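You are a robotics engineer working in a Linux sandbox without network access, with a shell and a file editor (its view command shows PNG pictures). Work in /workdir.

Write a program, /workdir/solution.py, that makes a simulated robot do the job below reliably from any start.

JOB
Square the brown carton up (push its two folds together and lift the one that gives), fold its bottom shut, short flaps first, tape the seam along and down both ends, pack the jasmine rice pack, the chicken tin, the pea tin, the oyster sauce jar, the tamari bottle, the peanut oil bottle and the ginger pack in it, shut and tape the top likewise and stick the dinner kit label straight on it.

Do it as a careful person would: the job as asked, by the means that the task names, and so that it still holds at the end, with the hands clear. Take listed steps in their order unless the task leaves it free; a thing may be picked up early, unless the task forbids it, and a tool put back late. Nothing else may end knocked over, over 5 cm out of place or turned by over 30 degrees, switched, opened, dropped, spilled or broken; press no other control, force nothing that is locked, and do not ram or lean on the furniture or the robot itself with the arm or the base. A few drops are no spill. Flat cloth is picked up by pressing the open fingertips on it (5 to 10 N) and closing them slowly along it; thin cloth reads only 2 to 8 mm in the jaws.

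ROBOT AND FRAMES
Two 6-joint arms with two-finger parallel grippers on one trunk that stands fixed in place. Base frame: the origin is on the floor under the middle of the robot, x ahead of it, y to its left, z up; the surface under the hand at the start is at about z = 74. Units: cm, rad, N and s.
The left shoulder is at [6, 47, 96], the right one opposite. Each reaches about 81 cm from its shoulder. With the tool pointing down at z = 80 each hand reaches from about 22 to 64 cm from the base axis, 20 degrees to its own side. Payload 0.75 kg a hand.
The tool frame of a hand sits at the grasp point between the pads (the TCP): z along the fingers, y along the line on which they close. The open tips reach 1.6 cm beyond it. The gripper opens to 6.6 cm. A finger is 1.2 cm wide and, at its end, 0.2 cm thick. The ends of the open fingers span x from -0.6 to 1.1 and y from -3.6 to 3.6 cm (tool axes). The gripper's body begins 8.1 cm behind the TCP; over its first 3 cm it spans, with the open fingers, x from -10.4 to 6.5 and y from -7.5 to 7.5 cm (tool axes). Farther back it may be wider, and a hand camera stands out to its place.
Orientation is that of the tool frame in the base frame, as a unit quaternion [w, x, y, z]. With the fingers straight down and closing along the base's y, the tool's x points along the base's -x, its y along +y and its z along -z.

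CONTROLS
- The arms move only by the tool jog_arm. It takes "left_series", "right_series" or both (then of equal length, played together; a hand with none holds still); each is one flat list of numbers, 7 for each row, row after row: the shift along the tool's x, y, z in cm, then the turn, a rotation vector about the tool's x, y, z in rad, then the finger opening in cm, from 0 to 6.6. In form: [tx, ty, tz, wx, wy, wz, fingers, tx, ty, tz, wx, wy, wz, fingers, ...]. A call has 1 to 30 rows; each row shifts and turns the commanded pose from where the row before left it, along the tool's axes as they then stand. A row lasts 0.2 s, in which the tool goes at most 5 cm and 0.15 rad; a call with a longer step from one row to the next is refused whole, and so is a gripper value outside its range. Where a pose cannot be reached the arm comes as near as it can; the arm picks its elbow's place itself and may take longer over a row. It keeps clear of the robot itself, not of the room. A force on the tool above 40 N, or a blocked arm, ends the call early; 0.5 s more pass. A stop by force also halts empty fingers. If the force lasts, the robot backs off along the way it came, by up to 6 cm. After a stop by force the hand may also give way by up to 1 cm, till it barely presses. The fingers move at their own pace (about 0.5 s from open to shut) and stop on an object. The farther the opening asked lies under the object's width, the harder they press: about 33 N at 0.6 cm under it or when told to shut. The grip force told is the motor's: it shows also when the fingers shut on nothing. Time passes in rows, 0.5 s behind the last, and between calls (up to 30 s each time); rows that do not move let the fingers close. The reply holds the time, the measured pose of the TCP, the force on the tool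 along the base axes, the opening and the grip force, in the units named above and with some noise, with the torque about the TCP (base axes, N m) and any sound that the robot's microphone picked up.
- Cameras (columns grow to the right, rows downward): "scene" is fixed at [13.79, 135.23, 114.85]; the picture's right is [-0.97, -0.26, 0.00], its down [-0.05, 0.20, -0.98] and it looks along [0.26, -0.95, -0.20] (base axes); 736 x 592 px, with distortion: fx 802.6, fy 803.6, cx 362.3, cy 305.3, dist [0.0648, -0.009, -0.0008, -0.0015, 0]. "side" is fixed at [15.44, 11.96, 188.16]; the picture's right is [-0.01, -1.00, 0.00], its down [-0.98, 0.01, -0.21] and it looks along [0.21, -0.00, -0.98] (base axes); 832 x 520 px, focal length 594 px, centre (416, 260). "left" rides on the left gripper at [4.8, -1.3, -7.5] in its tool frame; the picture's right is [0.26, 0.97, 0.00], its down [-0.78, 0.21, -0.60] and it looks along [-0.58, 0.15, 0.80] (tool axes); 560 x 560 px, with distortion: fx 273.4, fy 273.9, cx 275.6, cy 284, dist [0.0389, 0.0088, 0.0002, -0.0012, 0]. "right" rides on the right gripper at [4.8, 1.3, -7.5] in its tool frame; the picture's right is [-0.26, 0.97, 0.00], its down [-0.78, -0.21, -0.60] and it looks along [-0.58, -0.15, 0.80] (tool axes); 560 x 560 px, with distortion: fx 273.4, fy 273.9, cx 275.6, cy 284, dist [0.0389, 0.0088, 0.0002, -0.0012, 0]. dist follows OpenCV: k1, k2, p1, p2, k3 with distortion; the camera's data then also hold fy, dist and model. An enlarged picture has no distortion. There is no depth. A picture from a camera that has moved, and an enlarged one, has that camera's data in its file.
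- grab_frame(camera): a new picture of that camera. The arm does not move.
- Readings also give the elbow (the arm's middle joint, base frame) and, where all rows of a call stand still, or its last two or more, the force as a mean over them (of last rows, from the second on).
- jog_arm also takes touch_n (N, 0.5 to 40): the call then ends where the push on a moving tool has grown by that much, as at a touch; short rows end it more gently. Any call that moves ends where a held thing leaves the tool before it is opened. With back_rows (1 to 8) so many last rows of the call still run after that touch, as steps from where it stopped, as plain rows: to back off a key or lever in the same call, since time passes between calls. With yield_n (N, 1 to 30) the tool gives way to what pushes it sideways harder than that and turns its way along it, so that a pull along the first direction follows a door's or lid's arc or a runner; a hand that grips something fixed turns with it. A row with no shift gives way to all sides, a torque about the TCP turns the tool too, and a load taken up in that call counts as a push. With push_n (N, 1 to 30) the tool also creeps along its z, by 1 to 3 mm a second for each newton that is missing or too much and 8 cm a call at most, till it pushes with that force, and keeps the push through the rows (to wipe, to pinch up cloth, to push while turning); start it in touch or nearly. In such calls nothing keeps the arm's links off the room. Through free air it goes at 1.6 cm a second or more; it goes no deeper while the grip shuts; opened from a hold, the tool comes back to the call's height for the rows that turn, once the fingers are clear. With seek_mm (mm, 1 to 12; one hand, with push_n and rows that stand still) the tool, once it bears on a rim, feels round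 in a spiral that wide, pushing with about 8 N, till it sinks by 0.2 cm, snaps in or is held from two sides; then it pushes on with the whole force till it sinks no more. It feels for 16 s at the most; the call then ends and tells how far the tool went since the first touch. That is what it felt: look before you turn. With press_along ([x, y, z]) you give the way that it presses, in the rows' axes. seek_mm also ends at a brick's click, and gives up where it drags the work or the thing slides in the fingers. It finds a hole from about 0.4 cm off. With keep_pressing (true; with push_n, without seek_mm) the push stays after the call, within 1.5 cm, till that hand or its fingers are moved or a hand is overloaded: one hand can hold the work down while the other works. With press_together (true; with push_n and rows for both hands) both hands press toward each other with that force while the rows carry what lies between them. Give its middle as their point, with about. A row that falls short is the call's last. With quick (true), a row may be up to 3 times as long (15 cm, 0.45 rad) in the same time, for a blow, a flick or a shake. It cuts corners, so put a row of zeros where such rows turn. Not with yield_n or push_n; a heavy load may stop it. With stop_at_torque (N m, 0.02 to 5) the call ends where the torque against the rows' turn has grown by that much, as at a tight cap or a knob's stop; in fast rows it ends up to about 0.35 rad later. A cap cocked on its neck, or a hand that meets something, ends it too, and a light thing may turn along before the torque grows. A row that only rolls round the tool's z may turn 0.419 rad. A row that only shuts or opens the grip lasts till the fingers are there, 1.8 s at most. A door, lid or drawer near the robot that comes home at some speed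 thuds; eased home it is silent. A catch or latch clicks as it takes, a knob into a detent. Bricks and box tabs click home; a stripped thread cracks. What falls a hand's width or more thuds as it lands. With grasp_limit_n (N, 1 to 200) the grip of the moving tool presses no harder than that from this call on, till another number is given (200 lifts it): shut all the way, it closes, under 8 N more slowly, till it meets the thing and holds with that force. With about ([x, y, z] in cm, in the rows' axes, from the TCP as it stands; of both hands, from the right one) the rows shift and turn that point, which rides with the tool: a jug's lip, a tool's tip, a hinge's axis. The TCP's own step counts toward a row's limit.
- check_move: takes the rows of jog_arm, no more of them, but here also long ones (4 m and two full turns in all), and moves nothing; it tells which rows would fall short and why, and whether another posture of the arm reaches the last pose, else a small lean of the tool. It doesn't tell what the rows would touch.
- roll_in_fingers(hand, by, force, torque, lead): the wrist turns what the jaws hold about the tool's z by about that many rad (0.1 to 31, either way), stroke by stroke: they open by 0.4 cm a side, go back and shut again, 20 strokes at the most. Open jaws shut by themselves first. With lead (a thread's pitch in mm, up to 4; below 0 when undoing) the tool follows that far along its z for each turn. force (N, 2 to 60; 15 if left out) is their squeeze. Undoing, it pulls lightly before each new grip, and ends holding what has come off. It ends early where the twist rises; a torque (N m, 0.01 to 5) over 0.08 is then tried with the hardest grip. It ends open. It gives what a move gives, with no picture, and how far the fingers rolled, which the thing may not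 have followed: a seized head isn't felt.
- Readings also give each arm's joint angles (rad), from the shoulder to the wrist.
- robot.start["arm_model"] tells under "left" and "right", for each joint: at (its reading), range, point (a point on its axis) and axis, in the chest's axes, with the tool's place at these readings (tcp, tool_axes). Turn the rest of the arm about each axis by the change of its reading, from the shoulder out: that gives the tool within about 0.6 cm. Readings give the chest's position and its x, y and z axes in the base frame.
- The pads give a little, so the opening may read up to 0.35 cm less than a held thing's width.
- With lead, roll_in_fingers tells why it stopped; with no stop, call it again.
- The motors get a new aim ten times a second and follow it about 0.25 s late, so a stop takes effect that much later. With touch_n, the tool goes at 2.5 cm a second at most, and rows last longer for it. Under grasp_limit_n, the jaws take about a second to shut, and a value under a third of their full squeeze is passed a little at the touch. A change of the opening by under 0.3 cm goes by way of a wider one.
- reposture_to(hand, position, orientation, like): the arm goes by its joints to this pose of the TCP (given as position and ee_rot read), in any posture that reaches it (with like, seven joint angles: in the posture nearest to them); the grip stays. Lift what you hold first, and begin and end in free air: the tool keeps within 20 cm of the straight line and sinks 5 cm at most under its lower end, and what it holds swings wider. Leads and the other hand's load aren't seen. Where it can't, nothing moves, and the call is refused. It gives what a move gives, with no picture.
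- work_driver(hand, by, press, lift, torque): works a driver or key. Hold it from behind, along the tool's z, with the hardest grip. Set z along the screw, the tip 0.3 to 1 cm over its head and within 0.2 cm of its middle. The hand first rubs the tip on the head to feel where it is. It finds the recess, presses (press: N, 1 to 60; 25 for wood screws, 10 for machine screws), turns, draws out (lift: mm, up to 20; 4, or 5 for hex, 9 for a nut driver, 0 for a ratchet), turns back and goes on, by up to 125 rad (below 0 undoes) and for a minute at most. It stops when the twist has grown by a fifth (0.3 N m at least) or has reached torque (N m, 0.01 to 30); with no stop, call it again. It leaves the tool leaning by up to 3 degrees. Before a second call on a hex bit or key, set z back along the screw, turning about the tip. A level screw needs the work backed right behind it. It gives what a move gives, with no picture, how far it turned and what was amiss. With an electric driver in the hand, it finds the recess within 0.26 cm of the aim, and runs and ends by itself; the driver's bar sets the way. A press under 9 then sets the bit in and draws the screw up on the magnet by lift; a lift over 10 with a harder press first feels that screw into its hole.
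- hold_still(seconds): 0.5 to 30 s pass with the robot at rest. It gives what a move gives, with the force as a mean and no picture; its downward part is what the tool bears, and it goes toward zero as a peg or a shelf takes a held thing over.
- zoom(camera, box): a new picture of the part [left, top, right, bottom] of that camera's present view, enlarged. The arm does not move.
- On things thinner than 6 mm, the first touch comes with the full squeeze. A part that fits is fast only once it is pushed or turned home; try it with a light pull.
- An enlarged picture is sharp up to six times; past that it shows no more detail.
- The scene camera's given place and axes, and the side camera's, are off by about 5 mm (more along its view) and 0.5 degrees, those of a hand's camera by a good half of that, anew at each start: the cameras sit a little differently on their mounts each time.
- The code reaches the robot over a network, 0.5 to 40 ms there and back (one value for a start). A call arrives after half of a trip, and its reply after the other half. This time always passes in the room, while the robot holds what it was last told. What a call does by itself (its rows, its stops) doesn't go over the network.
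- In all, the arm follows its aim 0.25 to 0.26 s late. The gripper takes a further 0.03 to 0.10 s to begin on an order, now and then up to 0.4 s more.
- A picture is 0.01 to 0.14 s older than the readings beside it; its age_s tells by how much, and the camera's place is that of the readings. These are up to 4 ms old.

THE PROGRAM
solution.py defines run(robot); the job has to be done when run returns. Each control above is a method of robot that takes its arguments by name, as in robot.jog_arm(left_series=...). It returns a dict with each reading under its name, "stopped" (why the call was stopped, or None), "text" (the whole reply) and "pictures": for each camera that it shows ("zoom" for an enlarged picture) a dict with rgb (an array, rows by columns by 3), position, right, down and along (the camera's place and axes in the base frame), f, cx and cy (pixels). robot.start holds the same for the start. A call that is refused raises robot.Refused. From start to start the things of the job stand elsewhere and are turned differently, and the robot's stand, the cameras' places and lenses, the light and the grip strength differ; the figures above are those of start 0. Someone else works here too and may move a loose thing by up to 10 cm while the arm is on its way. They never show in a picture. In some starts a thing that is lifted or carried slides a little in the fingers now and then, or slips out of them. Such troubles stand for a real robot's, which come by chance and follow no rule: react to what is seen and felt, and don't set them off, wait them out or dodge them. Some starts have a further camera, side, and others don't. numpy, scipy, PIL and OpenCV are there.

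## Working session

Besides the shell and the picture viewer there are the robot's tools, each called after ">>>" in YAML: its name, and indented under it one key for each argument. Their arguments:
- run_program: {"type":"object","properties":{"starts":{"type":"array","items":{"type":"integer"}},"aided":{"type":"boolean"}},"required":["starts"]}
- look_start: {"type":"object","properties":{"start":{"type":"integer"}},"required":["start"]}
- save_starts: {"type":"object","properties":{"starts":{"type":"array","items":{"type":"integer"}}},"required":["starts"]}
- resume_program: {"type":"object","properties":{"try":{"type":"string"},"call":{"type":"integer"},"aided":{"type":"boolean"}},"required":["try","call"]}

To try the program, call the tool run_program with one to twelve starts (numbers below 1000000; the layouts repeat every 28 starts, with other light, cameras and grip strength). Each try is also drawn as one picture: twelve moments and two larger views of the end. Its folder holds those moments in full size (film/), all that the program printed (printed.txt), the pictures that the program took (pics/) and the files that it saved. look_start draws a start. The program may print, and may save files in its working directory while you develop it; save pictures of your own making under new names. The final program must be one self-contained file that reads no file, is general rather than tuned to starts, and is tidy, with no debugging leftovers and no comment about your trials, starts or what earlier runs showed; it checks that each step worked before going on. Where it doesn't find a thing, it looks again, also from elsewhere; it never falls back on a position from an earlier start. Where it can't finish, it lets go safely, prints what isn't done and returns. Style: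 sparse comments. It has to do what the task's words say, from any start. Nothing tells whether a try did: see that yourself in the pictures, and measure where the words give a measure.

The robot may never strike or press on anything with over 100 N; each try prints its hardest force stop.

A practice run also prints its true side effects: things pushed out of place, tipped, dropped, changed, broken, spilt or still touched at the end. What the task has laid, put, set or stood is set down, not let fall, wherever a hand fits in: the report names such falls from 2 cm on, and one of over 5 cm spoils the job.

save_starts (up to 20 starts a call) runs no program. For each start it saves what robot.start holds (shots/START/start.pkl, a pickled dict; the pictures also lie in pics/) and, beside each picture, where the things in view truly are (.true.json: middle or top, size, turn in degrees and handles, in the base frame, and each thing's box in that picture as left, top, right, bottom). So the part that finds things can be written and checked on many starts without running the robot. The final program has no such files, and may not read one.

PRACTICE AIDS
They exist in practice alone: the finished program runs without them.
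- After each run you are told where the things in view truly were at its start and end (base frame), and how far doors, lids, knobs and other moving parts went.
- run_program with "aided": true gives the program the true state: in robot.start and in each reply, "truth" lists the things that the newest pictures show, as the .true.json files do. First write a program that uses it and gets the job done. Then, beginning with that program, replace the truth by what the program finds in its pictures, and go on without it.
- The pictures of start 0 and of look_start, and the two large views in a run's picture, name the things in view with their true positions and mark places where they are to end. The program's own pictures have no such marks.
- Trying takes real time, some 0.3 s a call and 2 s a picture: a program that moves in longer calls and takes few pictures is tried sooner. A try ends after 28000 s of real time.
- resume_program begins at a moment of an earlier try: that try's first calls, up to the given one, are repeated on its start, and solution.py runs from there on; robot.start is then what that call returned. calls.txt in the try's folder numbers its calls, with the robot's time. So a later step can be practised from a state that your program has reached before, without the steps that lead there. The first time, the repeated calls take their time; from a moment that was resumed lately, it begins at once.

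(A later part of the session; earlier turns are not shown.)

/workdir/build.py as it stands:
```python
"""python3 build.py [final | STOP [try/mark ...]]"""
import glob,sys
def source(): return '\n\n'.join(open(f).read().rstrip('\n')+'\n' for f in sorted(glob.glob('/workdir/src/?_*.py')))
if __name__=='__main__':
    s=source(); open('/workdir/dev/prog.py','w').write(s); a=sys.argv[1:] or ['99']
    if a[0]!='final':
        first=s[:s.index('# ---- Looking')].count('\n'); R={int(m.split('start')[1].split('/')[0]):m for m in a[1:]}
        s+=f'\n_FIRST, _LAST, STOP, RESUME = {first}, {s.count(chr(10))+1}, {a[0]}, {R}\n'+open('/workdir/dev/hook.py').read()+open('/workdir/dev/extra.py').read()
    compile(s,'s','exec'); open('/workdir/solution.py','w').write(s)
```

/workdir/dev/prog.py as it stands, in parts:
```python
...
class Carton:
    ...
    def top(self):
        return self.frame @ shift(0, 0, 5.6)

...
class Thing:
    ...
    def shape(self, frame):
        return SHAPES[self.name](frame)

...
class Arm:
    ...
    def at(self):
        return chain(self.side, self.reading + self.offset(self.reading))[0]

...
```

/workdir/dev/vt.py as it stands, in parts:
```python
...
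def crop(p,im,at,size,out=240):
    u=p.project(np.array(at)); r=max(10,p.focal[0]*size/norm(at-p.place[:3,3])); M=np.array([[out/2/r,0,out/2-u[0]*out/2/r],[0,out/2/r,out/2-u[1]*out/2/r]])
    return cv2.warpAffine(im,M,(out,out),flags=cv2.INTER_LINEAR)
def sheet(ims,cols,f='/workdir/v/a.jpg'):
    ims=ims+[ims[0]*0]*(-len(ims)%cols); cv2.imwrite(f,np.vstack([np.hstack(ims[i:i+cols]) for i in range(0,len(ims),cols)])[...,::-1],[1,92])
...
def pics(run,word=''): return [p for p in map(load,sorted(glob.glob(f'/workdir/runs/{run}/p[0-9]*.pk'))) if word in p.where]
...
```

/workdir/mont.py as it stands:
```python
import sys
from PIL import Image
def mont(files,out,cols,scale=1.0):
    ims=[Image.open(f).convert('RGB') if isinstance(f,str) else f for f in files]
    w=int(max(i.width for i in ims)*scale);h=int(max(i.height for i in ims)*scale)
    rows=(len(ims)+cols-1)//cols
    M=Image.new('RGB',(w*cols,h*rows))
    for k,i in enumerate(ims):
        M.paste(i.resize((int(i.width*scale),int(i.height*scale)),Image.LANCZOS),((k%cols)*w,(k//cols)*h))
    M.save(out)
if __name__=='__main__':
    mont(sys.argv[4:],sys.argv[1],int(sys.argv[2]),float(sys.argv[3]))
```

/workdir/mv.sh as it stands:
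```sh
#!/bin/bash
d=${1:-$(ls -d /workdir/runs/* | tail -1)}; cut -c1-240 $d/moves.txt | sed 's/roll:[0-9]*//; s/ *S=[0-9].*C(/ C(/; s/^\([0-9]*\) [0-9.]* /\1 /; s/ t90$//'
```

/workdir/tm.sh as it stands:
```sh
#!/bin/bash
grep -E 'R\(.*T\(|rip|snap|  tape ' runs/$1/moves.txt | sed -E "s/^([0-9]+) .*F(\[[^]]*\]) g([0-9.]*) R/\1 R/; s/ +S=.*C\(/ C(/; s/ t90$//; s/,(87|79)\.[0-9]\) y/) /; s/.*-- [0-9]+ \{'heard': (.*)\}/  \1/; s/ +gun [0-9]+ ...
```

```bash
cd /workdir; for s in 3 6 8 7; do echo == $s; grep -E "stand_up|square|measure" runs/072_start$s/moves.txt | awk '/stand_up/{f=1} f' | grep -v look: | head -22 | cut -c1-250 | sed 's/^\([0-9]*\) [0-9.]* /\1 /; s/square:[0-9]* //; s/[a-z][a-z]=-\?[0-3] //g'; done
```

```text
== 3
225 stand_up:1342 | r (31.3,7.5,87.6) e(-0.0,0.0,-0.2) F[1, 2, 3] g4.46  S=29 C(46.7,12.0,74.2) y-87 t0
226 stand_up:1343 | r (34.2,12.7,79.9) e(0.1,-0.1,-0.0) F[-3, -10, 4] g4.46  S=29 C(46.7,12.0,74.2) y-87 t0
227 stand_up:1344 | r (34.2,12.8,79.8) e(0.1,-0.0,-0.2) F[-4, -11, 4] g0.24  S=29 C(46.8,12.1,74.2) y-87 t0
228 stand_up:1346 | r (34.3,12.8,92.7) e(0.2,-0.0,-1.2) F[-1, -1, -5] g0.24  S=59 C(46.2,13.3,81.2) y-90 t30
230 stand_up:1347 | r (48.1,2.2,105.6) e(0.1,0.1,0.2) F[-11, -9, -5] g0.24  S=36 C(41.8,4.5,93.1) y-126 t88
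231 stand_up:1348 | r (48.0,2.3,99.6) e(0.0,0.2,-0.8) F[16, 13, 4] g0.24  S=36 C(41.5,4.5,87.6) y-126 t90
 measure 234 sup 0.76/157 at(41.3,-3.1) y55 S35 [1, -2, 0, 2] err(-0.4,0.5,0.4)1 |  S=36
236 take:1362 | l (34.1,-4.5,104.9) e(-0.3,-0.3,-0.8) F[-5, 8, -3] g3.4  S=36 C(41.5,4.5,87.7) y-126 t90
237 take:1363 | l (34.7,-8.3,102.0) e(0.3,-0.0,0.4) F[-6, 14, 5] g3.4  S=38 C(41.9,4.2,87.7) y-129 t89
238 take:1365 | l (34.7,-8.5,102.0) e(-0.1,-0.2,0.5) F[-10, 15, 3] g1.43  S=39 C(42.0,4.1,87.7) y-130 t90
239 take:1366 | l (35.4,-9.1,101.9) e(0.5,0.1,1.2) F[-9, 19, 8] g1.43  S=41 C(42.3,3.7,87.6) y-131 t90
240 take:1367 | l (35.3,-9.2,101.8) e(0.4,-0.0,1.1) F[-7, 18, 7] g0.27  S=41 C(42.4,3.7,87.6) y-131 t90
241 bring:1357 | l (36.4,14.6,101.4) e(-0.9,-1.4,0.7) F[-12, -3, 11] g0.4 | r (48.2,-9.3,99.7) e(0.2,0.4,-0.7) F[13, 13, -3] g0.31 S=135 bb=-14 fb=-4 rb=8 C(42.8,10.0,87.1) y127 t87
243 bring:1357 | l (26.2,3.5,102.8) e(0.5,0.0,2.1) F[-3, 15, 19] g0.46 | r (49.4,-3.6,101.8) e(1.4,-0.8,1.4) F[-3, -9, 4] g0.55  S=102 lb=6 rb=-4 C(38.8,11.0,92.0) y176 t107
244 bring:1357 | l (30.8,0.8,103.7) e(0.2,-0.1,3.0) F[-5, 11, 20] g0.25 | r (48.4,-14.2,99.8) e(0.2,0.0,-0.5) F[12, 6, -1] g0.28  S=94 C(44.8,4.2,92.5) y153 t112
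245 bring:1357 | l (31.1,0.6,103.7) e(0.4,-0.3,3.5) F[7, -1, 36] g0.25 | r (48.5,-14.4,99.7) e(0.3,-0.2,-0.2) F[9, 4, 2] g0.28  S=94 rb=4 C(45.0,4.0,92.4) y153 t112
246 | l (30.9,0.5,103.5) e(0.2,-0.4,3.3) F[4, 1, 31] g4.47 S=88 C(46.7,3.0,92.3) y152 t112
247 | l (32.5,5.0,104.1) e(-0.2,-0.4,-1.0) F[0, -1, -4] g4.43  S=98 C(46.9,4.7,91.9) y143 t109
 measure 256 sup 0.28/670 at(39.5,-6.5) y-25 S90 [0, 0, 0, 0] err(-3.5,-3.8,-4.6)10 |  S=98 lb=-3
FAIL 5 square it Trouble('the carton does not look as it should') [('attempt', 1776), ('square', 1380), ('measure', 1052)]
== 6
165 stand_up:1342 | r (31.2,5.1,88.2) e(0.1,-0.1,-0.2) F[1, 2, 3] g4.47  S=31 C(46.3,8.8,74.2) y-89 t0
166 stand_up:1343 | r (34.0,10.1,80.2) e(-0.0,-0.1,-0.2) F[-4, -10, 4] g4.47  S=31 C(46.3,8.8,74.2) y-89 t0
167 stand_up:1344 | r (34.0,10.2,80.2) e(-0.0,-0.1,-0.2) F[-5, -10, 6] g0.27  S=30 C(46.3,8.8,74.2) y-89 t0
168 stand_up:1346 | r (34.3,10.0,93.1) e(0.2,-0.2,-1.2) F[-1, 0, -6] g0.22  S=61 C(45.9,10.0,81.2) y-92 t30
170 stand_up:1347 | r (48.4,1.7,105.2) e(0.4,-0.1,-0.2) F[1, 2, 3] g0.22  S=37 C(41.6,4.1,92.5) y-128 t88
171 stand_up:1348 | r (48.4,1.7,99.8) e(0.4,-0.1,-0.6) F[18, 14, 5] g0.22  S=37 C(41.3,4.1,87.7) y-129 t90
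 measure 174 sup 0.80/163 at(41.3,-3.6) y53 S37 [1, -1, 1, 2] err(0.0,0.4,0.4)2 |  S=37
176 take:1362 | l (34.2,-4.5,105.7) e(0.1,-0.0,0.0) F[-7, 9, -3] g3.41  S=37 C(41.2,4.1,87.7) y-129 t90
177 take:1363 | l (34.1,-8.5,101.8) e(0.0,-0.0,0.3) F[-8, 12, -2] g3.41  S=38 C(41.2,4.0,87.7) y-129 t90
178 take:1365 | l (34.2,-8.8,102.0) e(-0.3,-0.2,0.4) F[-10, 12, -2] g1.4  S=38 C(41.4,3.9,87.7) y-130 t90
179 take:1366 | l (34.8,-9.3,101.8) e(0.2,0.1,1.1) F[-9, 16, 2] g1.4  S=40 C(41.7,3.6,87.6) y-131 t90
180 take:1367 | l (34.8,-9.3,101.9) e(0.2,0.0,1.1) F[-10, 17, 0] g0.24  S=40 C(41.7,3.6,87.6) y-131 t90
181 bring:1357 | l (36.4,14.6,101.7) e(-0.9,-1.1,1.0) F[-11, -3, 6] g0.34 | r (48.1,-9.4,99.7) e(0.1,0.6,-0.6) F[15, 14, 1] g0.32 S=135 bb=-12 rb=7 C(42.7,10.1,87.3) y127 t88
183 bring:1357 | l (26.1,3.2,103.0) e(0.5,0.0,2.3) F[-4, 14, 15] g0.35 | r (49.6,-4.1,102.0) e(1.6,-1.0,1.7) F[-1, -11, 7] g0.48  S=98 lb=4 rb=-8 C(39.3,10.8,92.3) y176 t108
184 bring:1357 | l (30.8,0.7,103.6) e(0.2,-0.2,2.9) F[-7, 12, 16] g0.25 | r (48.7,-14.4,99.6) e(0.4,-0.2,-0.7) F[13, 5, -2] g0.24  S=92 C(45.2,3.8,92.3) y153 t113
185 bring:1357 | l (31.0,0.6,103.7) e(0.4,-0.3,3.5) F[6, 0, 32] g0.25 | r (48.7,-14.5,99.6) e(0.5,-0.3,-0.3) F[10, 3, 5] g0.25  S=91 C(45.3,3.7,92.4) y153 t113
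186 | l (30.0,0.2,102.3) e(-0.6,-0.6,2.1) F[-5, -1, 14] g4.47  S=86 fb=14 C(47.0,3.1,91.9) y150 t110
187 | l (32.7,5.2,104.8) e(-0.0,-0.2,-0.4) F[-1, -1, -4] g4.51  S=96 C(46.5,4.5,92.2) y145 t110
 measure 196 sup 0.26/614 at(39.5,-6.5) y-25 S90 [0, 0, 0, 0] err(-2.9,-3.3,-4.5)7 |  S=95 lb=-2
FAIL 5 square it Trouble('the carton does not look as it should') [('attempt', 1776), ('square', 1380), ('measure', 1052)]
== 8
165 stand_up:1342 | r (30.9,4.4,87.4) e(0.1,0.0,-0.4) F[3, 3, 3] g4.48  S=29
166 stand_up:1343 | r (33.8,9.6,79.8) e(0.1,-0.0,-0.1) F[-4, -11, 4] g4.48  S=29
167 stand_up:1344 | r (33.9,9.7,79.8) e(0.1,0.1,-0.2) F[-5, -10, 5] g0.22  S=28
168 stand_up:1346 | r (33.8,9.5,92.7) e(0.1,-0.1,-1.2) F[-1, -2, -6] g0.22  S=59 lb=2
170 stand_up:1347 | r (48.0,1.2,104.5) e(-0.0,-0.2,-0.8) F[-15, -12, -6] g0.22  S=36 lb=-3
171 stand_up:1348 | r (48.3,1.3,100.0) e(0.3,-0.1,-0.4) F[17, 12, 6] g0.22  S=36
 measure 174 sup 0.81/163 at(41.5,-4.1) y54 S36 [2, -2, 1, 2] err(-0.8,-0.0,0.4)0 |  S=36
176 take:1362 | l (34.3,-4.9,105.7) e(-0.2,0.2,-0.0) F[-6, 9, -2] g3.4  S=36 C(42.2,4.0,87.7) y-126 t90
177 take:1363 | l (34.8,-8.9,102.2) e(0.3,0.3,0.6) F[-8, 13, 1] g3.4  S=37 C(42.4,3.8,87.6) y-127 t90
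178 take:1365 | l (34.9,-9.0,102.1) e(-0.1,0.2,0.6) F[-10, 14, 0] g1.39  S=37 C(42.5,3.7,87.6) y-128 t90
179 take:1366 | l (35.4,-9.6,102.1) e(0.4,0.5,1.4) F[-10, 17, 4] g1.39  S=37 C(43.0,3.3,87.7) y-128 t90
180 take:1367 | l (35.4,-9.7,102.1) e(0.5,0.3,1.4) F[-3, 8, 7] g0.23  S=37 C(43.0,3.2,87.7) y-128 t90
181 bring:1357 | l (36.6,14.5,101.6) e(-0.7,-0.8,0.9) F[-11, 0, 7] g0.35 | r (48.0,-10.1,100.0) e(0.0,0.3,-0.4) F[13, 11, 1] g0.33 S=135 bb=-14 fb=-4 rb=8 C(43.1,9.7,87.2) y128 t87
183 bring:1357 | l (26.0,2.8,101.8) e(0.3,0.1,1.1) F[-2, 10, 8] g0.26 | r (48.3,-3.5,100.6) e(0.3,-0.0,0.3) F[-10, -7, -1] g0.25  S=88 C(38.2,7.9,88.1) y-178 t91
184 bring:1357 | l (30.5,0.9,101.9) e(-0.2,-0.0,1.2) F[-6, 7, 8] g0.26 | r (48.0,-14.0,99.7) e(-0.2,0.2,-0.6) F[10, 6, 1] g0.22  S=86 C(43.2,0.9,87.6) y159 t91
185 bring:1357 | l (30.6,0.8,101.9) e(-0.1,-0.1,1.7) F[3, -1, 15] g0.26 | r (48.1,-14.1,99.8) e(-0.1,0.1,-0.1) F[7, 4, 6] g0.21  S=86 C(43.3,0.9,87.6) y158 t91
186 | l (30.7,1.1,100.1) e(0.0,0.2,-0.1) F[0, -2, 3] g4.45  S=86 C(43.5,0.8,87.8) y159 t91
187 | l (32.8,5.5,104.8) e(0.1,0.1,-0.3) F[-1, 0, -5] g4.45  S=85 C(43.6,0.8,87.8) y159 t91
 measure 190 sup 0.84/202 at(39.3,-6.8) y-21 S85 [-3, 3, 2, -3] err(-0.7,-0.3,-0.3)-0 |  S=85
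191 take:1362 | l (32.4,4.4,105.0) e(0.0,0.1,-0.2) F[2, -1, 4] g3.36  S=85 C(43.6,0.8,87.9) y159 t92
192 take:1363 | l (30.4,0.8,100.9) e(-0.0,0.1,-0.1) F[2, -2, 4] g3.36  S=85 C(43.6,0.8,87.9) y159 t92
193 take:1365 | l (30.8,0.5,101.0) e(-0.1,-0.0,-0.0) F[-7, 8, -2] g1.34  S=85 C(43.6,0.8,87.9) y159 t92
== 7
203 stand_up:1342 | r (30.4,-7.8,88.5) e(-0.0,0.0,-0.4) F[0, 2, 5] g4.48  S=33 C(45.9,-3.6,74.2) y-87 t0
204 stand_up:1343 | r (33.1,-2.8,80.3) e(-0.2,-0.0,-0.3) F[-3, -6, 4] g4.48  S=33 C(45.9,-3.6,74.2) y-87 t0
205 stand_up:1344 | r (33.2,-2.7,80.4) e(-0.0,0.1,-0.2) F[-4, -3, 5] g0.24  S=32 C(45.9,-3.6,74.2) y-87 t0
206 stand_up:1346 | r (33.3,-2.9,94.1) e(0.1,-0.1,-0.5) F[0, -2, -5] g0.24  S=64 C(45.3,-2.6,81.7) y-90 t31
208 stand_up:1347 | r (47.9,-3.0,104.9) e(-0.1,-0.0,-0.4) F[-1, 0, 1] g0.24  S=42 C(41.1,-0.1,92.5) y-131 t87
209 stand_up:1348 | r (47.9,-3.0,100.1) e(-0.1,-0.0,-0.3) F[3, 2, 4] g0.24  S=41 C(41.0,-0.1,88.0) y-131 t89
 measure 212 sup 0.80/168 at(40.7,-8.2) y49 S42 [1, -3, -2, 2] err(-0.4,0.1,0.3)-0 |  S=41
214 take:1362 | l (32.3,-8.6,106.2) e(-0.1,-0.0,0.6) F[-7, 11, -4] g3.4  S=41 C(40.9,-0.2,87.8) y-131 t90
215 take:1363 | l (32.5,-12.8,102.1) e(-0.1,-0.1,0.5) F[-7, 13, -4] g3.4  S=41 C(40.9,-0.2,87.7) y-131 t90
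216 take:1365 | l (32.9,-12.9,102.2) e(-0.1,-0.2,0.6) F[-9, 14, -4] g1.39  S=41 C(40.9,-0.2,87.7) y-131 t90
217 take:1366 | l (33.0,-13.6,101.3) e(-0.1,-0.1,0.6) F[-8, 14, -3] g1.39  S=41 C(40.9,-0.2,87.7) y-131 t90
218 take:1367 | l (33.0,-13.6,101.3) e(-0.1,-0.1,0.6) F[-8, 15, 0] g0.24  S=41 C(40.8,-0.2,87.7) y-131 t90
219 bring:1357 | l (35.9,9.5,101.3) e(-1.5,-1.3,0.6) F[-13, -5, 0] g0.36 | r (47.8,-14.4,99.8) e(-0.2,0.4,-0.5) F[16, 15, -2] g0.37 S=135 bb=-7 rb=4 C(43.5,5.8,87.9) y126 t91
221 bring:1357 | l (25.7,-1.7,101.5) e(0.1,-0.1,0.7) F[-4, 9, 0] g0.22 | r (48.0,-7.8,100.2) e(-0.0,0.1,-0.2) F[-9, -7, -2] g0.23  S=90 C(37.3,3.7,88.3) y-179 t91
222 bring:1357 | l (30.6,0.8,101.3) e(-0.1,-0.1,0.6) F[-6, 8, -2] g0.22 | r (48.2,-14.2,99.8) e(-0.0,-0.0,-0.6) F[9, 6, 0] g0.23  S=89 C(43.4,0.8,87.8) y156 t91
223 bring:1357 | l (30.7,0.7,101.3) e(0.0,-0.2,1.1) F[3, 0, 7] g0.22 | r (48.3,-14.3,99.8) e(0.1,-0.1,-0.1) F[7, 4, 6] g0.23  S=89 C(43.5,0.7,87.7) y156 t90
224 | l (30.7,0.7,101.3) e(0.0,-0.2,1.1) F[-4, 3, -2] g4.53  S=89 C(43.4,0.7,87.7) y156 t90
225 | l (32.9,5.3,105.2) e(0.2,-0.1,-0.0) F[0, 0, -5] g4.53  S=89 C(43.4,0.6,87.7) y156 t90
 measure 228 sup 0.87/231 at(39.4,-6.8) y-24 S88 [-1, -2, 1, -2] err(-0.4,-0.0,-0.1)-0 |  S=89
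# m6 call 229 t 326 real 729 square it
 measure 249 sup 0.82/123 at(39.3,-6.5) y-24 S88 [85, 0, 89, -2] err(-0.5,0.0,0.0)-0 |  S=88 lb=87 rb=92
 measure 263 sup 0.89/164 at(40.6,-6.9) y-23 S92 [90, 90, 90, 90] err(-0.4,0.1,-0.1)0 | S=92 bb=90 fb=90 lb=90 rb=92
```

```bash
cd /workdir; ls runs/072_start6/v_01[6-9]* runs/072_start6/film; python3 mont.py v/a.jpg 3 0.7 runs/072_start6/v_01[7-9]*.jpg runs/072_start3/v_02[3-9]*.jpg
```

```text
runs/072_start6/v_0163_carton.jpg
runs/072_start6/v_0174_carton.jpg
runs/072_start6/v_0196_carton.jpg
runs/072_start6/v_0197_fail.jpg

runs/072_start6/film:
00_0s.png
01_17s.png
02_33s.png
03_64s.png
04_83s.png
05_104s.png
06_128s.png
07_154s.png
08_180s.png
09_224s.png
10_264s.png
11_304s.png
```

View /workdir/v/a.jpg

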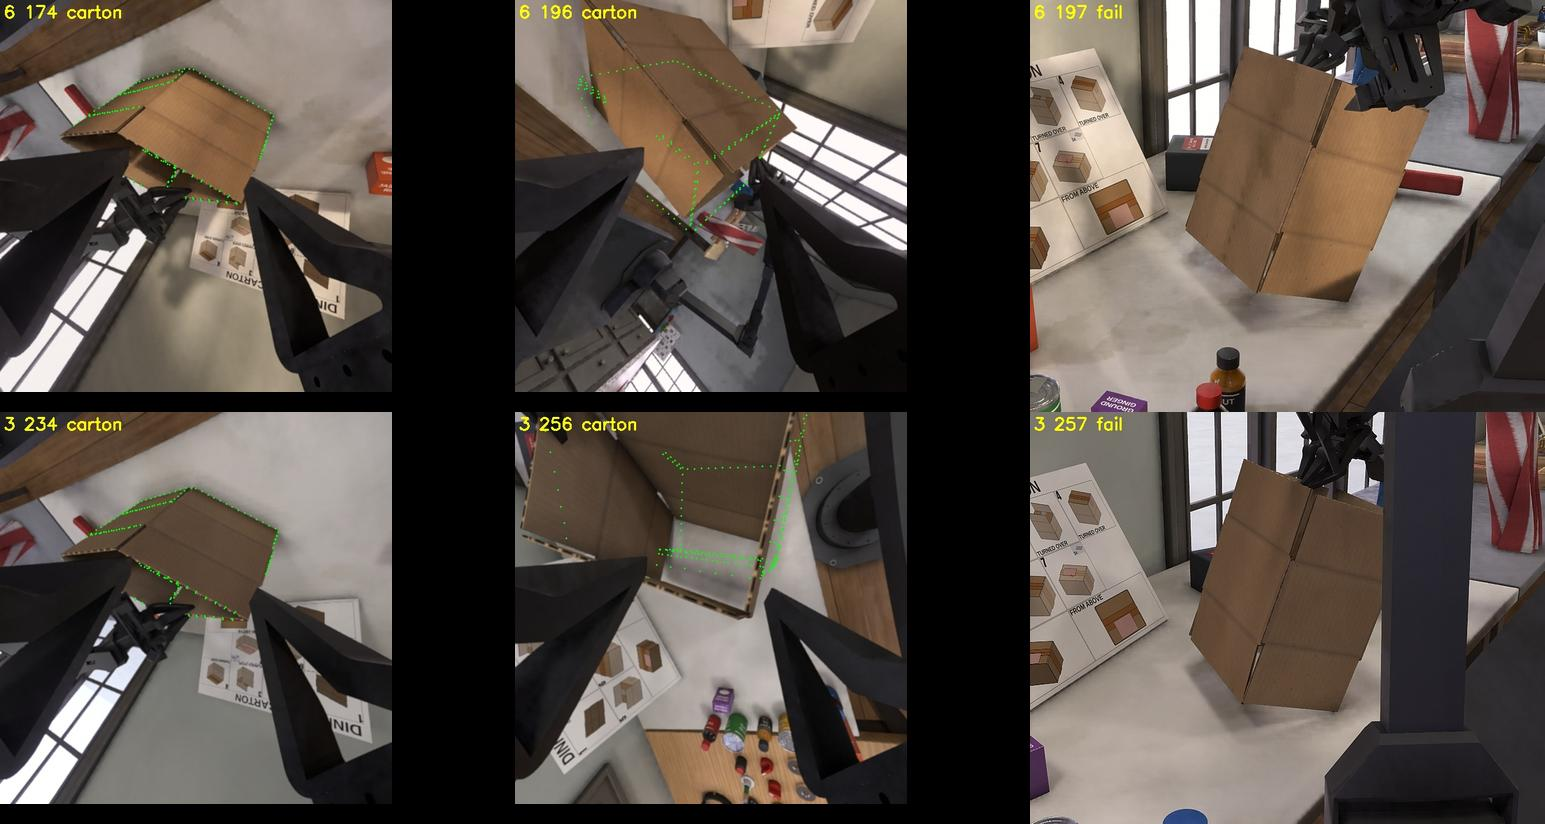

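```bash
cd /workdir; cat dev/mock.py; grep -E "^(537|371) " runs/072_start7/calls.txt | cut -c1-300; ./mv.sh runs/072_start7 | grep -E "^ *(-- )?(369|370|371|372|373|374) " | cut -c1-220
```

```text
"""kinematic stand-in for the robot"""
import sys,pickle,copy; sys.path.insert(0,'/workdir/dev')
import kin,numpy as np
from scipy.spatial.transform import Rotation
class Mock:
    class Refused(Exception): pass
    def __init__(s,start):
        s.start=pickle.load(open(f'/workdir/shots/{start%28}/start.pkl','rb')); import layouts; s.start['truth']=list(layouts.load(start%28).values())
        s.q={k:kin.joints(s.start,k) for k in kin.SIDES}; s.T={k:kin.chain(k,s.q[k])[0] for k in kin.SIDES}; s.g={k:6.6 for k in kin.SIDES}; s.t=0; s.n=0; s.pics=0; s.watch=None
    def reply(s):
        s.n+=1; r={'stopped':None,'time':s.t,'truth':s.start['truth'],'text':''}
        for k in kin.SIDES:
            g=-1 if k=='left' else 1
            r.update({k+'_joint angles':np.insert(s.q[k]*[g,1,1,g,1,g],2,0),k+'_finger_gap':s.g[k],k+'_contact_force':[0,0,0],k+'_wrist_torque':[0,0,0],k+'_grip_force':21})
        return r
    def jog_arm(s,left_series=None,right_series=None,**o):
        S={k:np.reshape(v,(-1,7)) for k,v in(('left',left_series),('right',right_series)) if v is not None}
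        for i in range(len(next(iter(S.values())))):
            for k,rows in S.items():
                r=rows[i]; assert np.linalg.norm(r[:3])<=5 and np.linalg.norm(r[3:6])<=.15 and 0<=r[6]<=6.6 and len(rows)<=30
                s.T[k]=s.T[k]@kin.pose(r[:3],kin.rot(r[3:6])); s.g[k]=r[6]
                q=min(kin.postures(k,s.T[k]),key=lambda p:np.abs(p-s.q[k]).sum(),default=None)
                if q is None: print('MOCK: out of reach',k,s.T[k][:3,3].round(1)); continue
                if kin.ease(q)<0 or np.abs(q-s.q[k]).max()>.7 and abs(q[4])>.15: print('MOCK: limit/jump',k,s.q[k].round(2).tolist(),q.round(2).tolist())
                s.q[k]=q
            s.t+=.2
            if s.watch: s.watch()
        s.t+=.5; return s.reply()
    def hold_still(s,seconds): assert .5<=seconds<=30; s.t+=seconds; return s.reply()
    def grab_frame(s,camera): s.pics+=1; s.n+=1; return {'stopped':None,'pictures':{camera:s.start['pictures'][camera]},'truth':s.start['truth']}
if __name__=='__main__':
    import runpy,os; os.makedirs('/tmp/dry',exist_ok=True); os.chdir('/tmp/dry')
    for n in map(int,sys.argv[1:]):
        m=Mock(n); low=[200]
        def w(): low[0]=min(low[0],*[m.T[k][2,3] for k in kin.SIDES])
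        m.watch=w; runpy.run_path('/workdir/solution.py')['run'](m); print(n,'ok',round(m.t),m.n,'lowest',round(low[0]))
371 639.9 s jog_arm
537 915.8 s jog_arm
  -- 371 {'left hand out of reach, approached as far as the arm can': "row 17 (row 17: the arm can't take that pose from this posture; short by 1.8 cm and 0.087 rad)"}
371 pack:1195 pick:1105 | l (50.3,19.4,99.5) e(0.0,0.0,0.0) F[7, -6, -3] g6.59 C(43.3,6.1,79.7) y-24
373 let_go:1758 | l (33.9,42.3,108.2) e(0.1,0.3,0.5) F[0, 0, -5] g6.59 bt=-71 C(43.3,6.1,79.7) y-24
374 pack:1191 measure:1043 look:943 | l (29.6,15.6,108.2) e(0.1,0.1,0.3) F[-5, 7, -4] g6.59 C(43.3,6.1,79.7) y-24
```

```bash
cd /workdir; for s in 7 8 16 20; do echo; echo == $s; ./tm.sh 072_start$s | sed 's/ C(.*) *-\?[0-9]*//' | awk '{printf "%s; ", $0}' | sed 's/R([^)]*)//g' | cut -c1-2600; done
```

```text
== 7
; 272 T(34.5,-45.6,-11.7)t86; 273 T(35.0,-45.5,6.5)t88; 274 T(9.1,0.5,3.2)t92;  gauge 0.80  T(9.2,0.6,3.3)t92; 277 T(8.9,0.7,4.2)t92;  gauge 0.83  T(8.9,0.7,4.3)t92; 280 T(14.0,0.5,4.2)t94; 281 T(12.7,0.5,-4.7)t94  rip; 282 T(12.5,0.7,-5.4)t95 P5+0.5; 283 T(12.6,0.6,-4.0)t94 P5-0.7  rip; 284 T(12.5,0.8,-1.8)t95 P5-1.0; 285 T(13.2,1.1,-1.9)t94; 286 T(9.8,1.5,1.9)t93  rip; 287 T(10.1,1.1,1.4)t93 P8+0.5  rip; 288 T(5.9,-0.2,1.4)t90 P8-3.0  rip; 289 T(-0.2,-0.2,1.4)t90 P8-2.4  rip, rip; 291 T(-4.0,-0.1,1.3)t89 P8-1.9  rip; 295 T(-9.1,-0.2,1.3)t89 P8-1.6  rip; 296 T(-10.6,-0.0,1.4)t90 P2-1.5; 297 T(-13.7,0.1,1.4)t91; 298 T(-12.7,-0.1,-0.7)t92  rip; 299 T(-12.8,-4.0,-1.6)t96 P6-1.5; 300 T(-12.7,-3.9,-3.7)t96 P6-1.7; 301 T(-12.8,-4.0,-6.1)t95 P6-2.2; 302 T(-18.7,0.4,5.3)t91  snap; 303 T(34.4,-48.2,6.5)t88; 304 T(34.2,-48.3,-10.9)t88; 305 T(36.8,-41.5,-16.2)t10  tape 653000000024677877778 344444444 997000000 1; 517 T(39.4,-51.1,-3.4)t85; 518 T(39.7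,-50.7,14.5)t86; 519 T(9.2,0.5,3.6)t92;  gauge 0.78  T(9.2,0.6,3.6)t92; 522 T(8.7,1.2,4.7)t93;  gauge 0.79  T(8.7,1.3,4.8)t93; 525 T(13.7,0.8,4.5)t95; 526 T(12.5,0.8,-4.6)t95  rip; 527 T(12.5,0.8,-5.2)t95 P6-0.2; 528 T(12.4,0.6,-4.4)t94 P6-0.1  rip; 529 T(12.5,0.5,-2.1)t94 P6+0.3; 530 T(12.6,1.0,-2.3)t93  rip; 531 T(9.5,1.2,1.8)t93; 532 T(9.8,0.9,1.4)t92 P8+0.7  rip, rip; 533 T(5.7,-0.1,1.3)t90 P8-1.4  rip; 534 T(-0.4,0.0,1.4)t90 P8-1.7  rip; 536 T(-4.8,0.0,1.3)t89 P8-2.3; 

== 8
; 244 T(31.7,-33.3,-10.4)t92; 245 T(31.9,-33.0,7.5)t93; 246 T(9.1,1.5,4.5)t95;  gauge 0.83  T(9.2,1.7,4.6)t95; 249 T(9.1,0.9,4.8)t91;  gauge 0.82  T(8.9,0.9,4.8)t91; 252 T(13.8,0.3,4.2)t91; 253 T(12.7,0.1,-5.5)t91  rip; 254 T(12.7,0.2,-5.3)t92 P6+0.0; 255 T(12.7,0.3,-3.9)t92 P6-0.7  rip; 256 T(12.6,0.4,-1.7)t92 P6-0.1  rip; 257 T(12.7,1.3,-1.2)t92; 258 T(9.8,1.5,2.1)t93  rip; 259 T(9.8,1.0,1.4)t92 P8-0.6  rip; 260 T(6.0,0.2,1.3)t90 P8-3.1  rip; 261 T(-0.1,0.2,1.4)t90 P8-3.0  rip, rip; 263 T(-4.1,-0.1,1.4)t90 P8-3.5  rip; 267 T(-9.2,-0.4,1.4)t90 P8-3.4  rip; 268 T(-10.9,0.2,1.3)t90 P2-1.7; 269 T(-13.6,0.3,0.9)t91; 270 T(-12.8,0.4,-0.2)t92; 271 T(-10.5,-0.4,1.4)t93 P6-7.4; 272 T(-9.8,-0.3,1.5)t92 P6-9.7  rip; 273 T(-9.4,-0.2,1.3)t90 P6-9.1; 274 T(-18.5,0.5,5.1)t91  snap; 275 T(32.0,-33.9,7.0)t93; 276 T(31.9,-33.5,-10.1)t93; 277 T(32.6,-31.4,-16.3)t11  tape 440049987888999999999 433333344 000000000 1; 485 T(38.9,-38.4,-3.2)t86; 486 T(39.0,-38.2,14.9)t86; 487 T(8.8,0.9,3.8)t92;  gauge 0.76  T(8.9,0.9,3.8)t92; 490 T(8.6,1.5,4.8)t93;  gauge 0.72  T(8.7,1.3,4.8)t93; 493 T(13.6,1.0,4.3)t95  rip; 494 T(12.8,0.9,-4.5)t95  snap, rip; 495 T(12.7,0.8,-5.7)t95 P6+1.7  snap, rip; 496 T(12.7,0.8,-4.6)t95 P6+0.2  rip; 497 T(12.7,0.9,-2.4)t94 P6+1.0; 498 T(12.7,1.5,-2.3)t94; 499 T(9.1,2.1,1.9)t95; 500 T(8.9,1.8,1.4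)t94 P8+1.0  snap, rip; 501 T(4.8,-0.0,1.4)t90 P8-2.5  rip; 502 T(-1.1,-0.1,1.4)t90 P8-2.6  rip, rip; 504 T(-5.2,-0.2,1.3)t90 P8-2.5  rip; 509 T(-10.2,-0.2,1.3)t89 P8-2.2; 510 T(-11.9,-0.1,1.0)t90 P2-3.1; 511 T(-14.5,0.6,1.8)t92; 512 T(-13.3,0.1,-1.4)t94  rip; 513 T(-12.5,-0.2,-1.7)t95 P6-0.3; 514 T(-12.6,-0.1,-3.6)t95 P6-2.2  rip, snap, rip; 515 T(-12.5,-0.0,-5.9)t94 P6-2.2  snap; 516 T(-19.8,1.8,4.8)t95; 517 T(38.1,-39.9,14.1)t89; 518 T(38.1,-40.0,-2.7)t90; 519 T(39.4,-34.3,-8.1)t11; 

== 16
; 260 T(34.8,-37.5,-10.9)t93; 261 T(35.5,-37.3,7.3)t94; 262 T(9.0,2.1,4.3)t97;  gauge 0.87  T(9.0,2.3,4.4)t97; 265 T(9.3,0.6,3.9)t90;  gauge 0.86  T(9.3,0.7,4.0)t90; 268 T(13.9,0.4,4.1)t91; 269 T(12.7,0.5,-5.3)t90  rip; 270 T(12.6,0.0,-6.4)t92 P5-1.3; 271 T(12.7,0.5,-4.7)t92 P5-2.3; 272 T(12.8,0.5,-2.7)t92 P5-2.4; 273 T(13.4,1.3,-2.5)t92; 274 T(9.8,1.4,1.5)t93  snap, rip; 275 T(8.8,0.2,1.3)t91 P8-0.7  rip; 276 T(2.7,-0.2,1.3)t89 P8-3.3  rip; 277 T(-3.2,-0.2,1.3)t89 P8-2.7  rip, rip; 279 T(-7.9,-0.6,1.4)t89 P8-3.7  rip; 283 T(-12.5,-1.2,-0.3)t88 P8-5.0; 284 T(-12.4,0.7,-0.3)t93 P2-1.7; 285 T(-14.8,1.3,0.4)t95; 286 T(-12.9,1.1,-1.6)t94  rip; 287 T(-12.5,0.2,-1.9)t94 P6+0.5  rip; 288 T(-12.3,-0.3,-4.2)t95 P6-1.2; 289 T(-12.5,-0.4,-6.7)t95 P6-1.5  snap; 290 T(-19.4,1.1,4.7)t95; 291 T(35.4,-39.4,6.5)t90; 292 T(35.5,-39.6,-10.5)t90; 293 T(35.8,-34.9,-16.4)t11  tape 001088998899899999999 000001444 999999999 2; 536 T(37.2,-44.1,-3.8)t93; 537 T(37.6,-44.1,14.3)t94; 538 T(8.9,2.2,3.7)t97;  gauge 0.87  T(8.9,2.5,3.7)t97; 541 T(8.8,0.7,3.7)t91;  gauge 0.81  T(9.0,0.8,3.9)t91; 544 T(13.8,0.5,4.1)t92; 545 T(12.6,0.4,-5.3)t92  rip, snap, rip; 546 T(12.6,0.4,-6.6)t93 P5-1.2; 547 T(12.7,-0.1,-5.9)t92 P5-2.4  snap, rip; 548 T(12.7,0.0,-3.5)t92 P5-1.8; 549 T(13.5,1.6,-3.9)t93  snap; 550 T(12.7,1.0,-5.1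)t91; 

== 20
; 267 T(25.8,-23.8,-10.4)t93; 268 T(25.9,-23.6,7.6)t94; 269 T(9.0,2.1,4.9)t97;  gauge 0.81  T(9.0,2.7,5.0)t97; 272 T(9.1,0.8,4.9)t91;  gauge 0.78  T(9.1,0.9,4.9)t91; 275 T(13.9,0.6,4.2)t92; 276 T(12.6,0.3,-5.4)t91  rip; 277 T(12.7,0.3,-5.6)t92 P5-0.9; 278 T(12.6,0.5,-4.1)t92 P5-1.9  rip; 279 T(12.6,0.3,-1.8)t92 P5-2.0; 280 T(12.7,1.3,-1.3)t92; 281 T(12.8,0.6,-2.8)t89; 
```

```bash
cd /workdir; ./mv.sh runs/072_start20 | grep -E "^(27[5-9]|28.) " | cut -c1-150;  ./mv.sh runs/072_start8 | grep -E "^(25[2-9]) " | cut -c1-150; cat dev/tp.py; cd dev; python3 -c "
from vt import *
ims=[]
for r in ('072_start20','072_start16'):
    im=cv2.imread(glob.glob(f'/workdir/runs/{r}/v_*fail.jpg')[0])[...,::-1]; ims.append(cv2.resize(im[:,:im.shape[0]],(450,450)))
for r in ('072_start7','072_start16'):
    for p in pics(r,'tape_gaps')[:3]:
        ims.append(crop(p,p.rgb,p.arm.hands.carton.top[:3,3],19,450))
sheet(ims,4)"
```

```text
275 tape:1634 swing:1616 | r (66.9,-16.7,108.6) e(-0.2,-0.0,1.5) F[-16, -3, -6] g2.19 R(14.0,0.1,4.3)T(13.9,0.6,4.2)t92 C(44.2,1.5,87.7) y157
276 tape:1636 swing:1616 | r (66.0,-16.1,98.8) e(-0.0,0.1,-0.4) F[20, 3, -8] g2.19 R(12.7,-0.0,-5.4)T(12.6,0.3,-5.4)t91 C(44.2,1.5,87.7) y157
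277 tape:1637  | r (65.3,-16.1,99.5) e(-0.3,-0.1,0.3) F[22, 0, -7] g2.32 R(11.6,-0.3,-4.0)T(12.7,0.3,-5.6)t92 P5-0.9 C(44.1,1.4,87.7) y157
278 tape:1637  | r (65.0,-15.7,101.4) e(-0.6,0.3,0.0) F[8, -2, -9] g2.35 R(11.2,-0.4,-2.1)T(12.6,0.5,-4.1)t92 P5-1.9 C(44.0,1.3,87.8) y157
279 tape:1637  | r (65.0,-15.7,103.5) e(-0.5,0.3,-0.1) F[6, -2, -10] g2.35 R(11.2,-0.3,0.1)T(12.6,0.3,-1.8)t92 P5-2.0 C(44.0,1.3,87.8) y157
280 tape:1639 swing:1616 | r (65.6,-15.6,103.9) e(-0.0,0.5,0.1) F[-1, 0, -9] g2.24 R(12.2,0.3,-0.3)T(12.7,1.3,-1.3)t92 C(44.0,1.3,87.8) y157
281 tape:1640 swing:1616 | r (65.6,-15.6,102.3) e(0.0,0.0,0.0) F[-11, -3, -5] g2.2 R(12.4,-0.1,-2.0)T(12.8,0.6,-2.8)t89 C(44.1,1.4,87.7) y157
252 tape:1634 swing:1616 | r (66.7,-15.4,109.5) e(-0.3,-0.1,1.4) F[-20, -3, -6] g2.18 R(13.9,0.0,4.2)T(13.8,0.3,4.2)t91 C(43.9,1.2,87.6) y160
253 tape:1636 swing:1616 | r (66.0,-15.0,99.5) e(0.0,-0.1,-0.5) F[25, 4, -10] g2.18 R(12.9,-0.1,-5.5)T(12.7,0.1,-5.5)t91 C(43.9,1.2,87.6) y160
254 tape:1637  | r (65.2,-14.9,100.5) e(-0.3,-0.3,0.4) F[23, 1, -7] g2.3 R(11.6,-0.4,-4.0)T(12.7,0.2,-5.3)t92 P6+0.0 C(43.7,1.0,87.7) y160
255 tape:1637  | r (65.0,-14.6,102.2) e(-0.5,0.0,-0.1) F[4, -2, -10] g2.33 R(11.3,-0.4,-2.1)T(12.7,0.3,-3.9)t92 P6-0.7 C(43.7,1.0,87.7) y160
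256 tape:1637  | r (64.9,-14.6,104.4) e(-0.5,0.1,-0.0) F[6, -2, -10] g2.33 R(11.2,-0.3,0.1)T(12.6,0.4,-1.7)t92 P6-0.1 C(43.7,1.0,87.7) y160
257 tape:1639 swing:1616 | r (65.4,-14.3,104.9) e(-0.2,0.4,0.2) F[-4, -1, -9] g2.24 R(12.1,0.3,-0.2)T(12.7,1.3,-1.2)t92 C(43.7,1.1,87.7) y160
258 tape:1640 swing:1616 | r (54.1,-10.3,113.3) e(0.1,0.3,0.1) F[14, 4, -4] g2.17 R(9.6,0.4,2.5)T(9.8,1.5,2.1)t93 C(43.8,1.1,87.7) y160
259 tape:1642  | r (54.0,-10.5,112.4) e(-0.1,0.0,0.3) F[10, 5, 14] g2.18 R(10.2,-0.1,1.5)T(9.8,1.0,1.4)t92 P8-0.6 C(43.8,1.1,87.6) y160
"""tp.py run... : the tape check pictures"""
from vt import *
ims=[]
for r in sys.argv[1:]:
  for d in sorted(glob.glob(f'/workdir/runs/{r}*')):
    r=d.split('/')[-1]
    for p in pics(r,'tape_gaps'):
        t=p.truth.get('brown carton'); 
        c=np.array(t['centre']); n=heading(t['yaw']+90); c=c+8*n; c[2]+=4
        im=crop(p,p.rgb,c,17,300); cv2.putText(im,f'{r} {p.n}',(3,14),0,.5,(255,255,0),1); ims.append(im)
sheet(ims,min(6,len(ims)))
```

View /workdir/v/a.jpg

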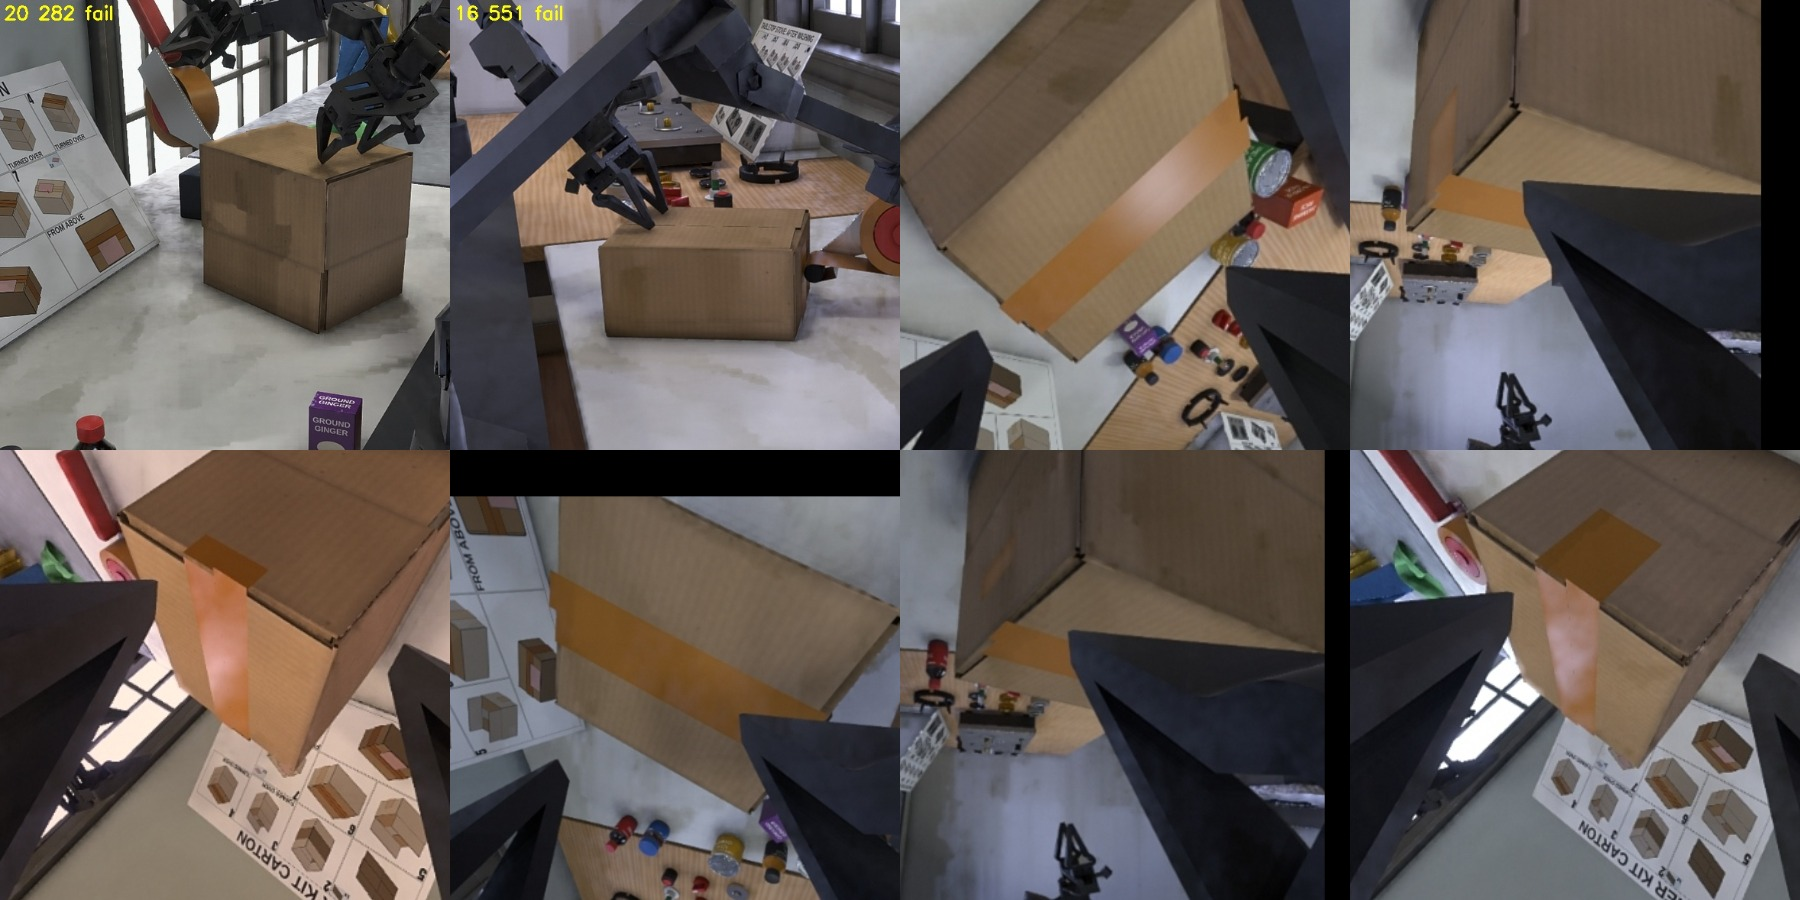

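```bash
cd /workdir; for d in runs/07[02]_start*; do grep -E "fold_short_flap" $d/moves.txt | sed -n '2p;5p' | sed -E 's/^[0-9]+ [0-9.]+ [^|]*\| //; s/ g0.0[0-9]*//; s/ C\(.*//; s/S=[0-9]* //g' | tr '\n' ' '; grep -A1 '^# m6' $d/log.txt | tail -1 | grep measure | sed 's/.*\[/[/; s/err.*|//'; echo " ${d##*/}"; done | grep -v '^ 07'; cd dev; python3 -c "
from vt import *
for p in pics('072_start16'):
    if 358<p.n<375: a=p.arm.hands.right; print(p.n,a.at[:3,3],a.lag)
"
```

```text
l (30.3,-5.6,90.3) e(0.4,0.1,-0.3) F[11, -15, 1]  rb=154 r (48.2,-7.6,91.1) e(-0.6,0.4,0.4) F[-12, -6, 2]  lb=138 rb=93 [84, 1, 94, -2]   S=88 lb=84 rb=93
l (30.2,-4.8,90.8) e(0.5,-0.1,0.2) F[11, -15, 2]  rb=152 r (47.9,-6.7,90.9) e(-0.5,0.5,0.3) F[-14, -8, 0]  lb=135 rb=92 [83, -1, 94, -3]   S=92 lb=82 rb=92
l (30.0,-6.2,90.6) e(0.1,-0.5,-0.0) F[12, -16, 2]  rb=153 r (48.1,-7.8,91.1) e(-0.6,0.2,0.5) F[-12, -7, 1]  lb=140 rb=92 [84, -2, 93, -2]   S=92 lb=86 rb=92
l (31.2,-4.7,90.5) e(0.6,0.1,-0.1) F[12, -14, 0]  bb=-2 rb=151 r (49.0,-7.2,91.0) e(-0.3,0.4,0.4) F[-14, -7, 1]  lb=143 rb=91 [84, 5, 92, -8]   S=92 lb=87 rb=91
l (31.1,-4.5,90.1) e(0.3,0.2,-0.5) F[11, -15, 1]  rb=154 r (48.8,-7.2,91.0) e(-0.4,0.5,0.4) F[-13, -6, 1]  lb=145 rb=93 [88, 0, 94, -1]   S=88 lb=89 rb=93
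l (30.7,-4.3,90.5) e(0.5,0.3,-0.2) F[12, -14, 1]  rb=153 r (48.5,-6.9,91.2) e(-0.3,0.5,0.6) F[-12, -6, 1]  lb=138 rb=93 [84, 4, 94, -5]   S=92 lb=84 rb=93
l (30.5,-4.8,90.7) e(0.6,0.2,0.1) F[12, -14, 2]  bb=-2 rb=150 r (48.6,-6.4,91.3) e(-0.3,0.5,0.7) F[-14, -8, 0]  lb=135 rb=91 [83, -1, 92, -2]   S=88 lb=82 rb=91
l (30.4,-5.7,90.8) e(0.4,-0.1,0.2) F[11, -16, 1]  rb=151 r (48.2,-7.5,90.8) e(-0.7,0.4,0.2) F[-12, -7, 1]  lb=142 rb=92 [85, 0, 89, -2]   S=88 lb=87 rb=92
l (30.4,-6.6,90.8) e(0.6,0.1,0.2) F[11, -15, 3]  rb=152 r (48.2,-7.2,90.8) e(-0.5,0.4,0.2) F[-13, -8, 0]  lb=142 rb=92 [85, 3, 92, -6]   S=88 lb=87 rb=92
l (31.5,-7.9,94.7) e(0.0,0.0,0.0) F[-4, 7, -3]  rb=95    !! 225 stopped in row 14 (left hand): the force on the tool passed its limit at 40 N (the readings are from after the stop); the commanded pose is now the measured one
359 [ 33.71 -42.   107.44] [-0.12 -0.   -0.17]
362 [ 33.69 -42.01 107.49] [-0.14 -0.01 -0.12]
371 [ 33.69 -42.04 107.49] [-0.14 -0.04 -0.12]
374 [ 33.69 -42.04 107.49] [-0.14 -0.04 -0.12]
```

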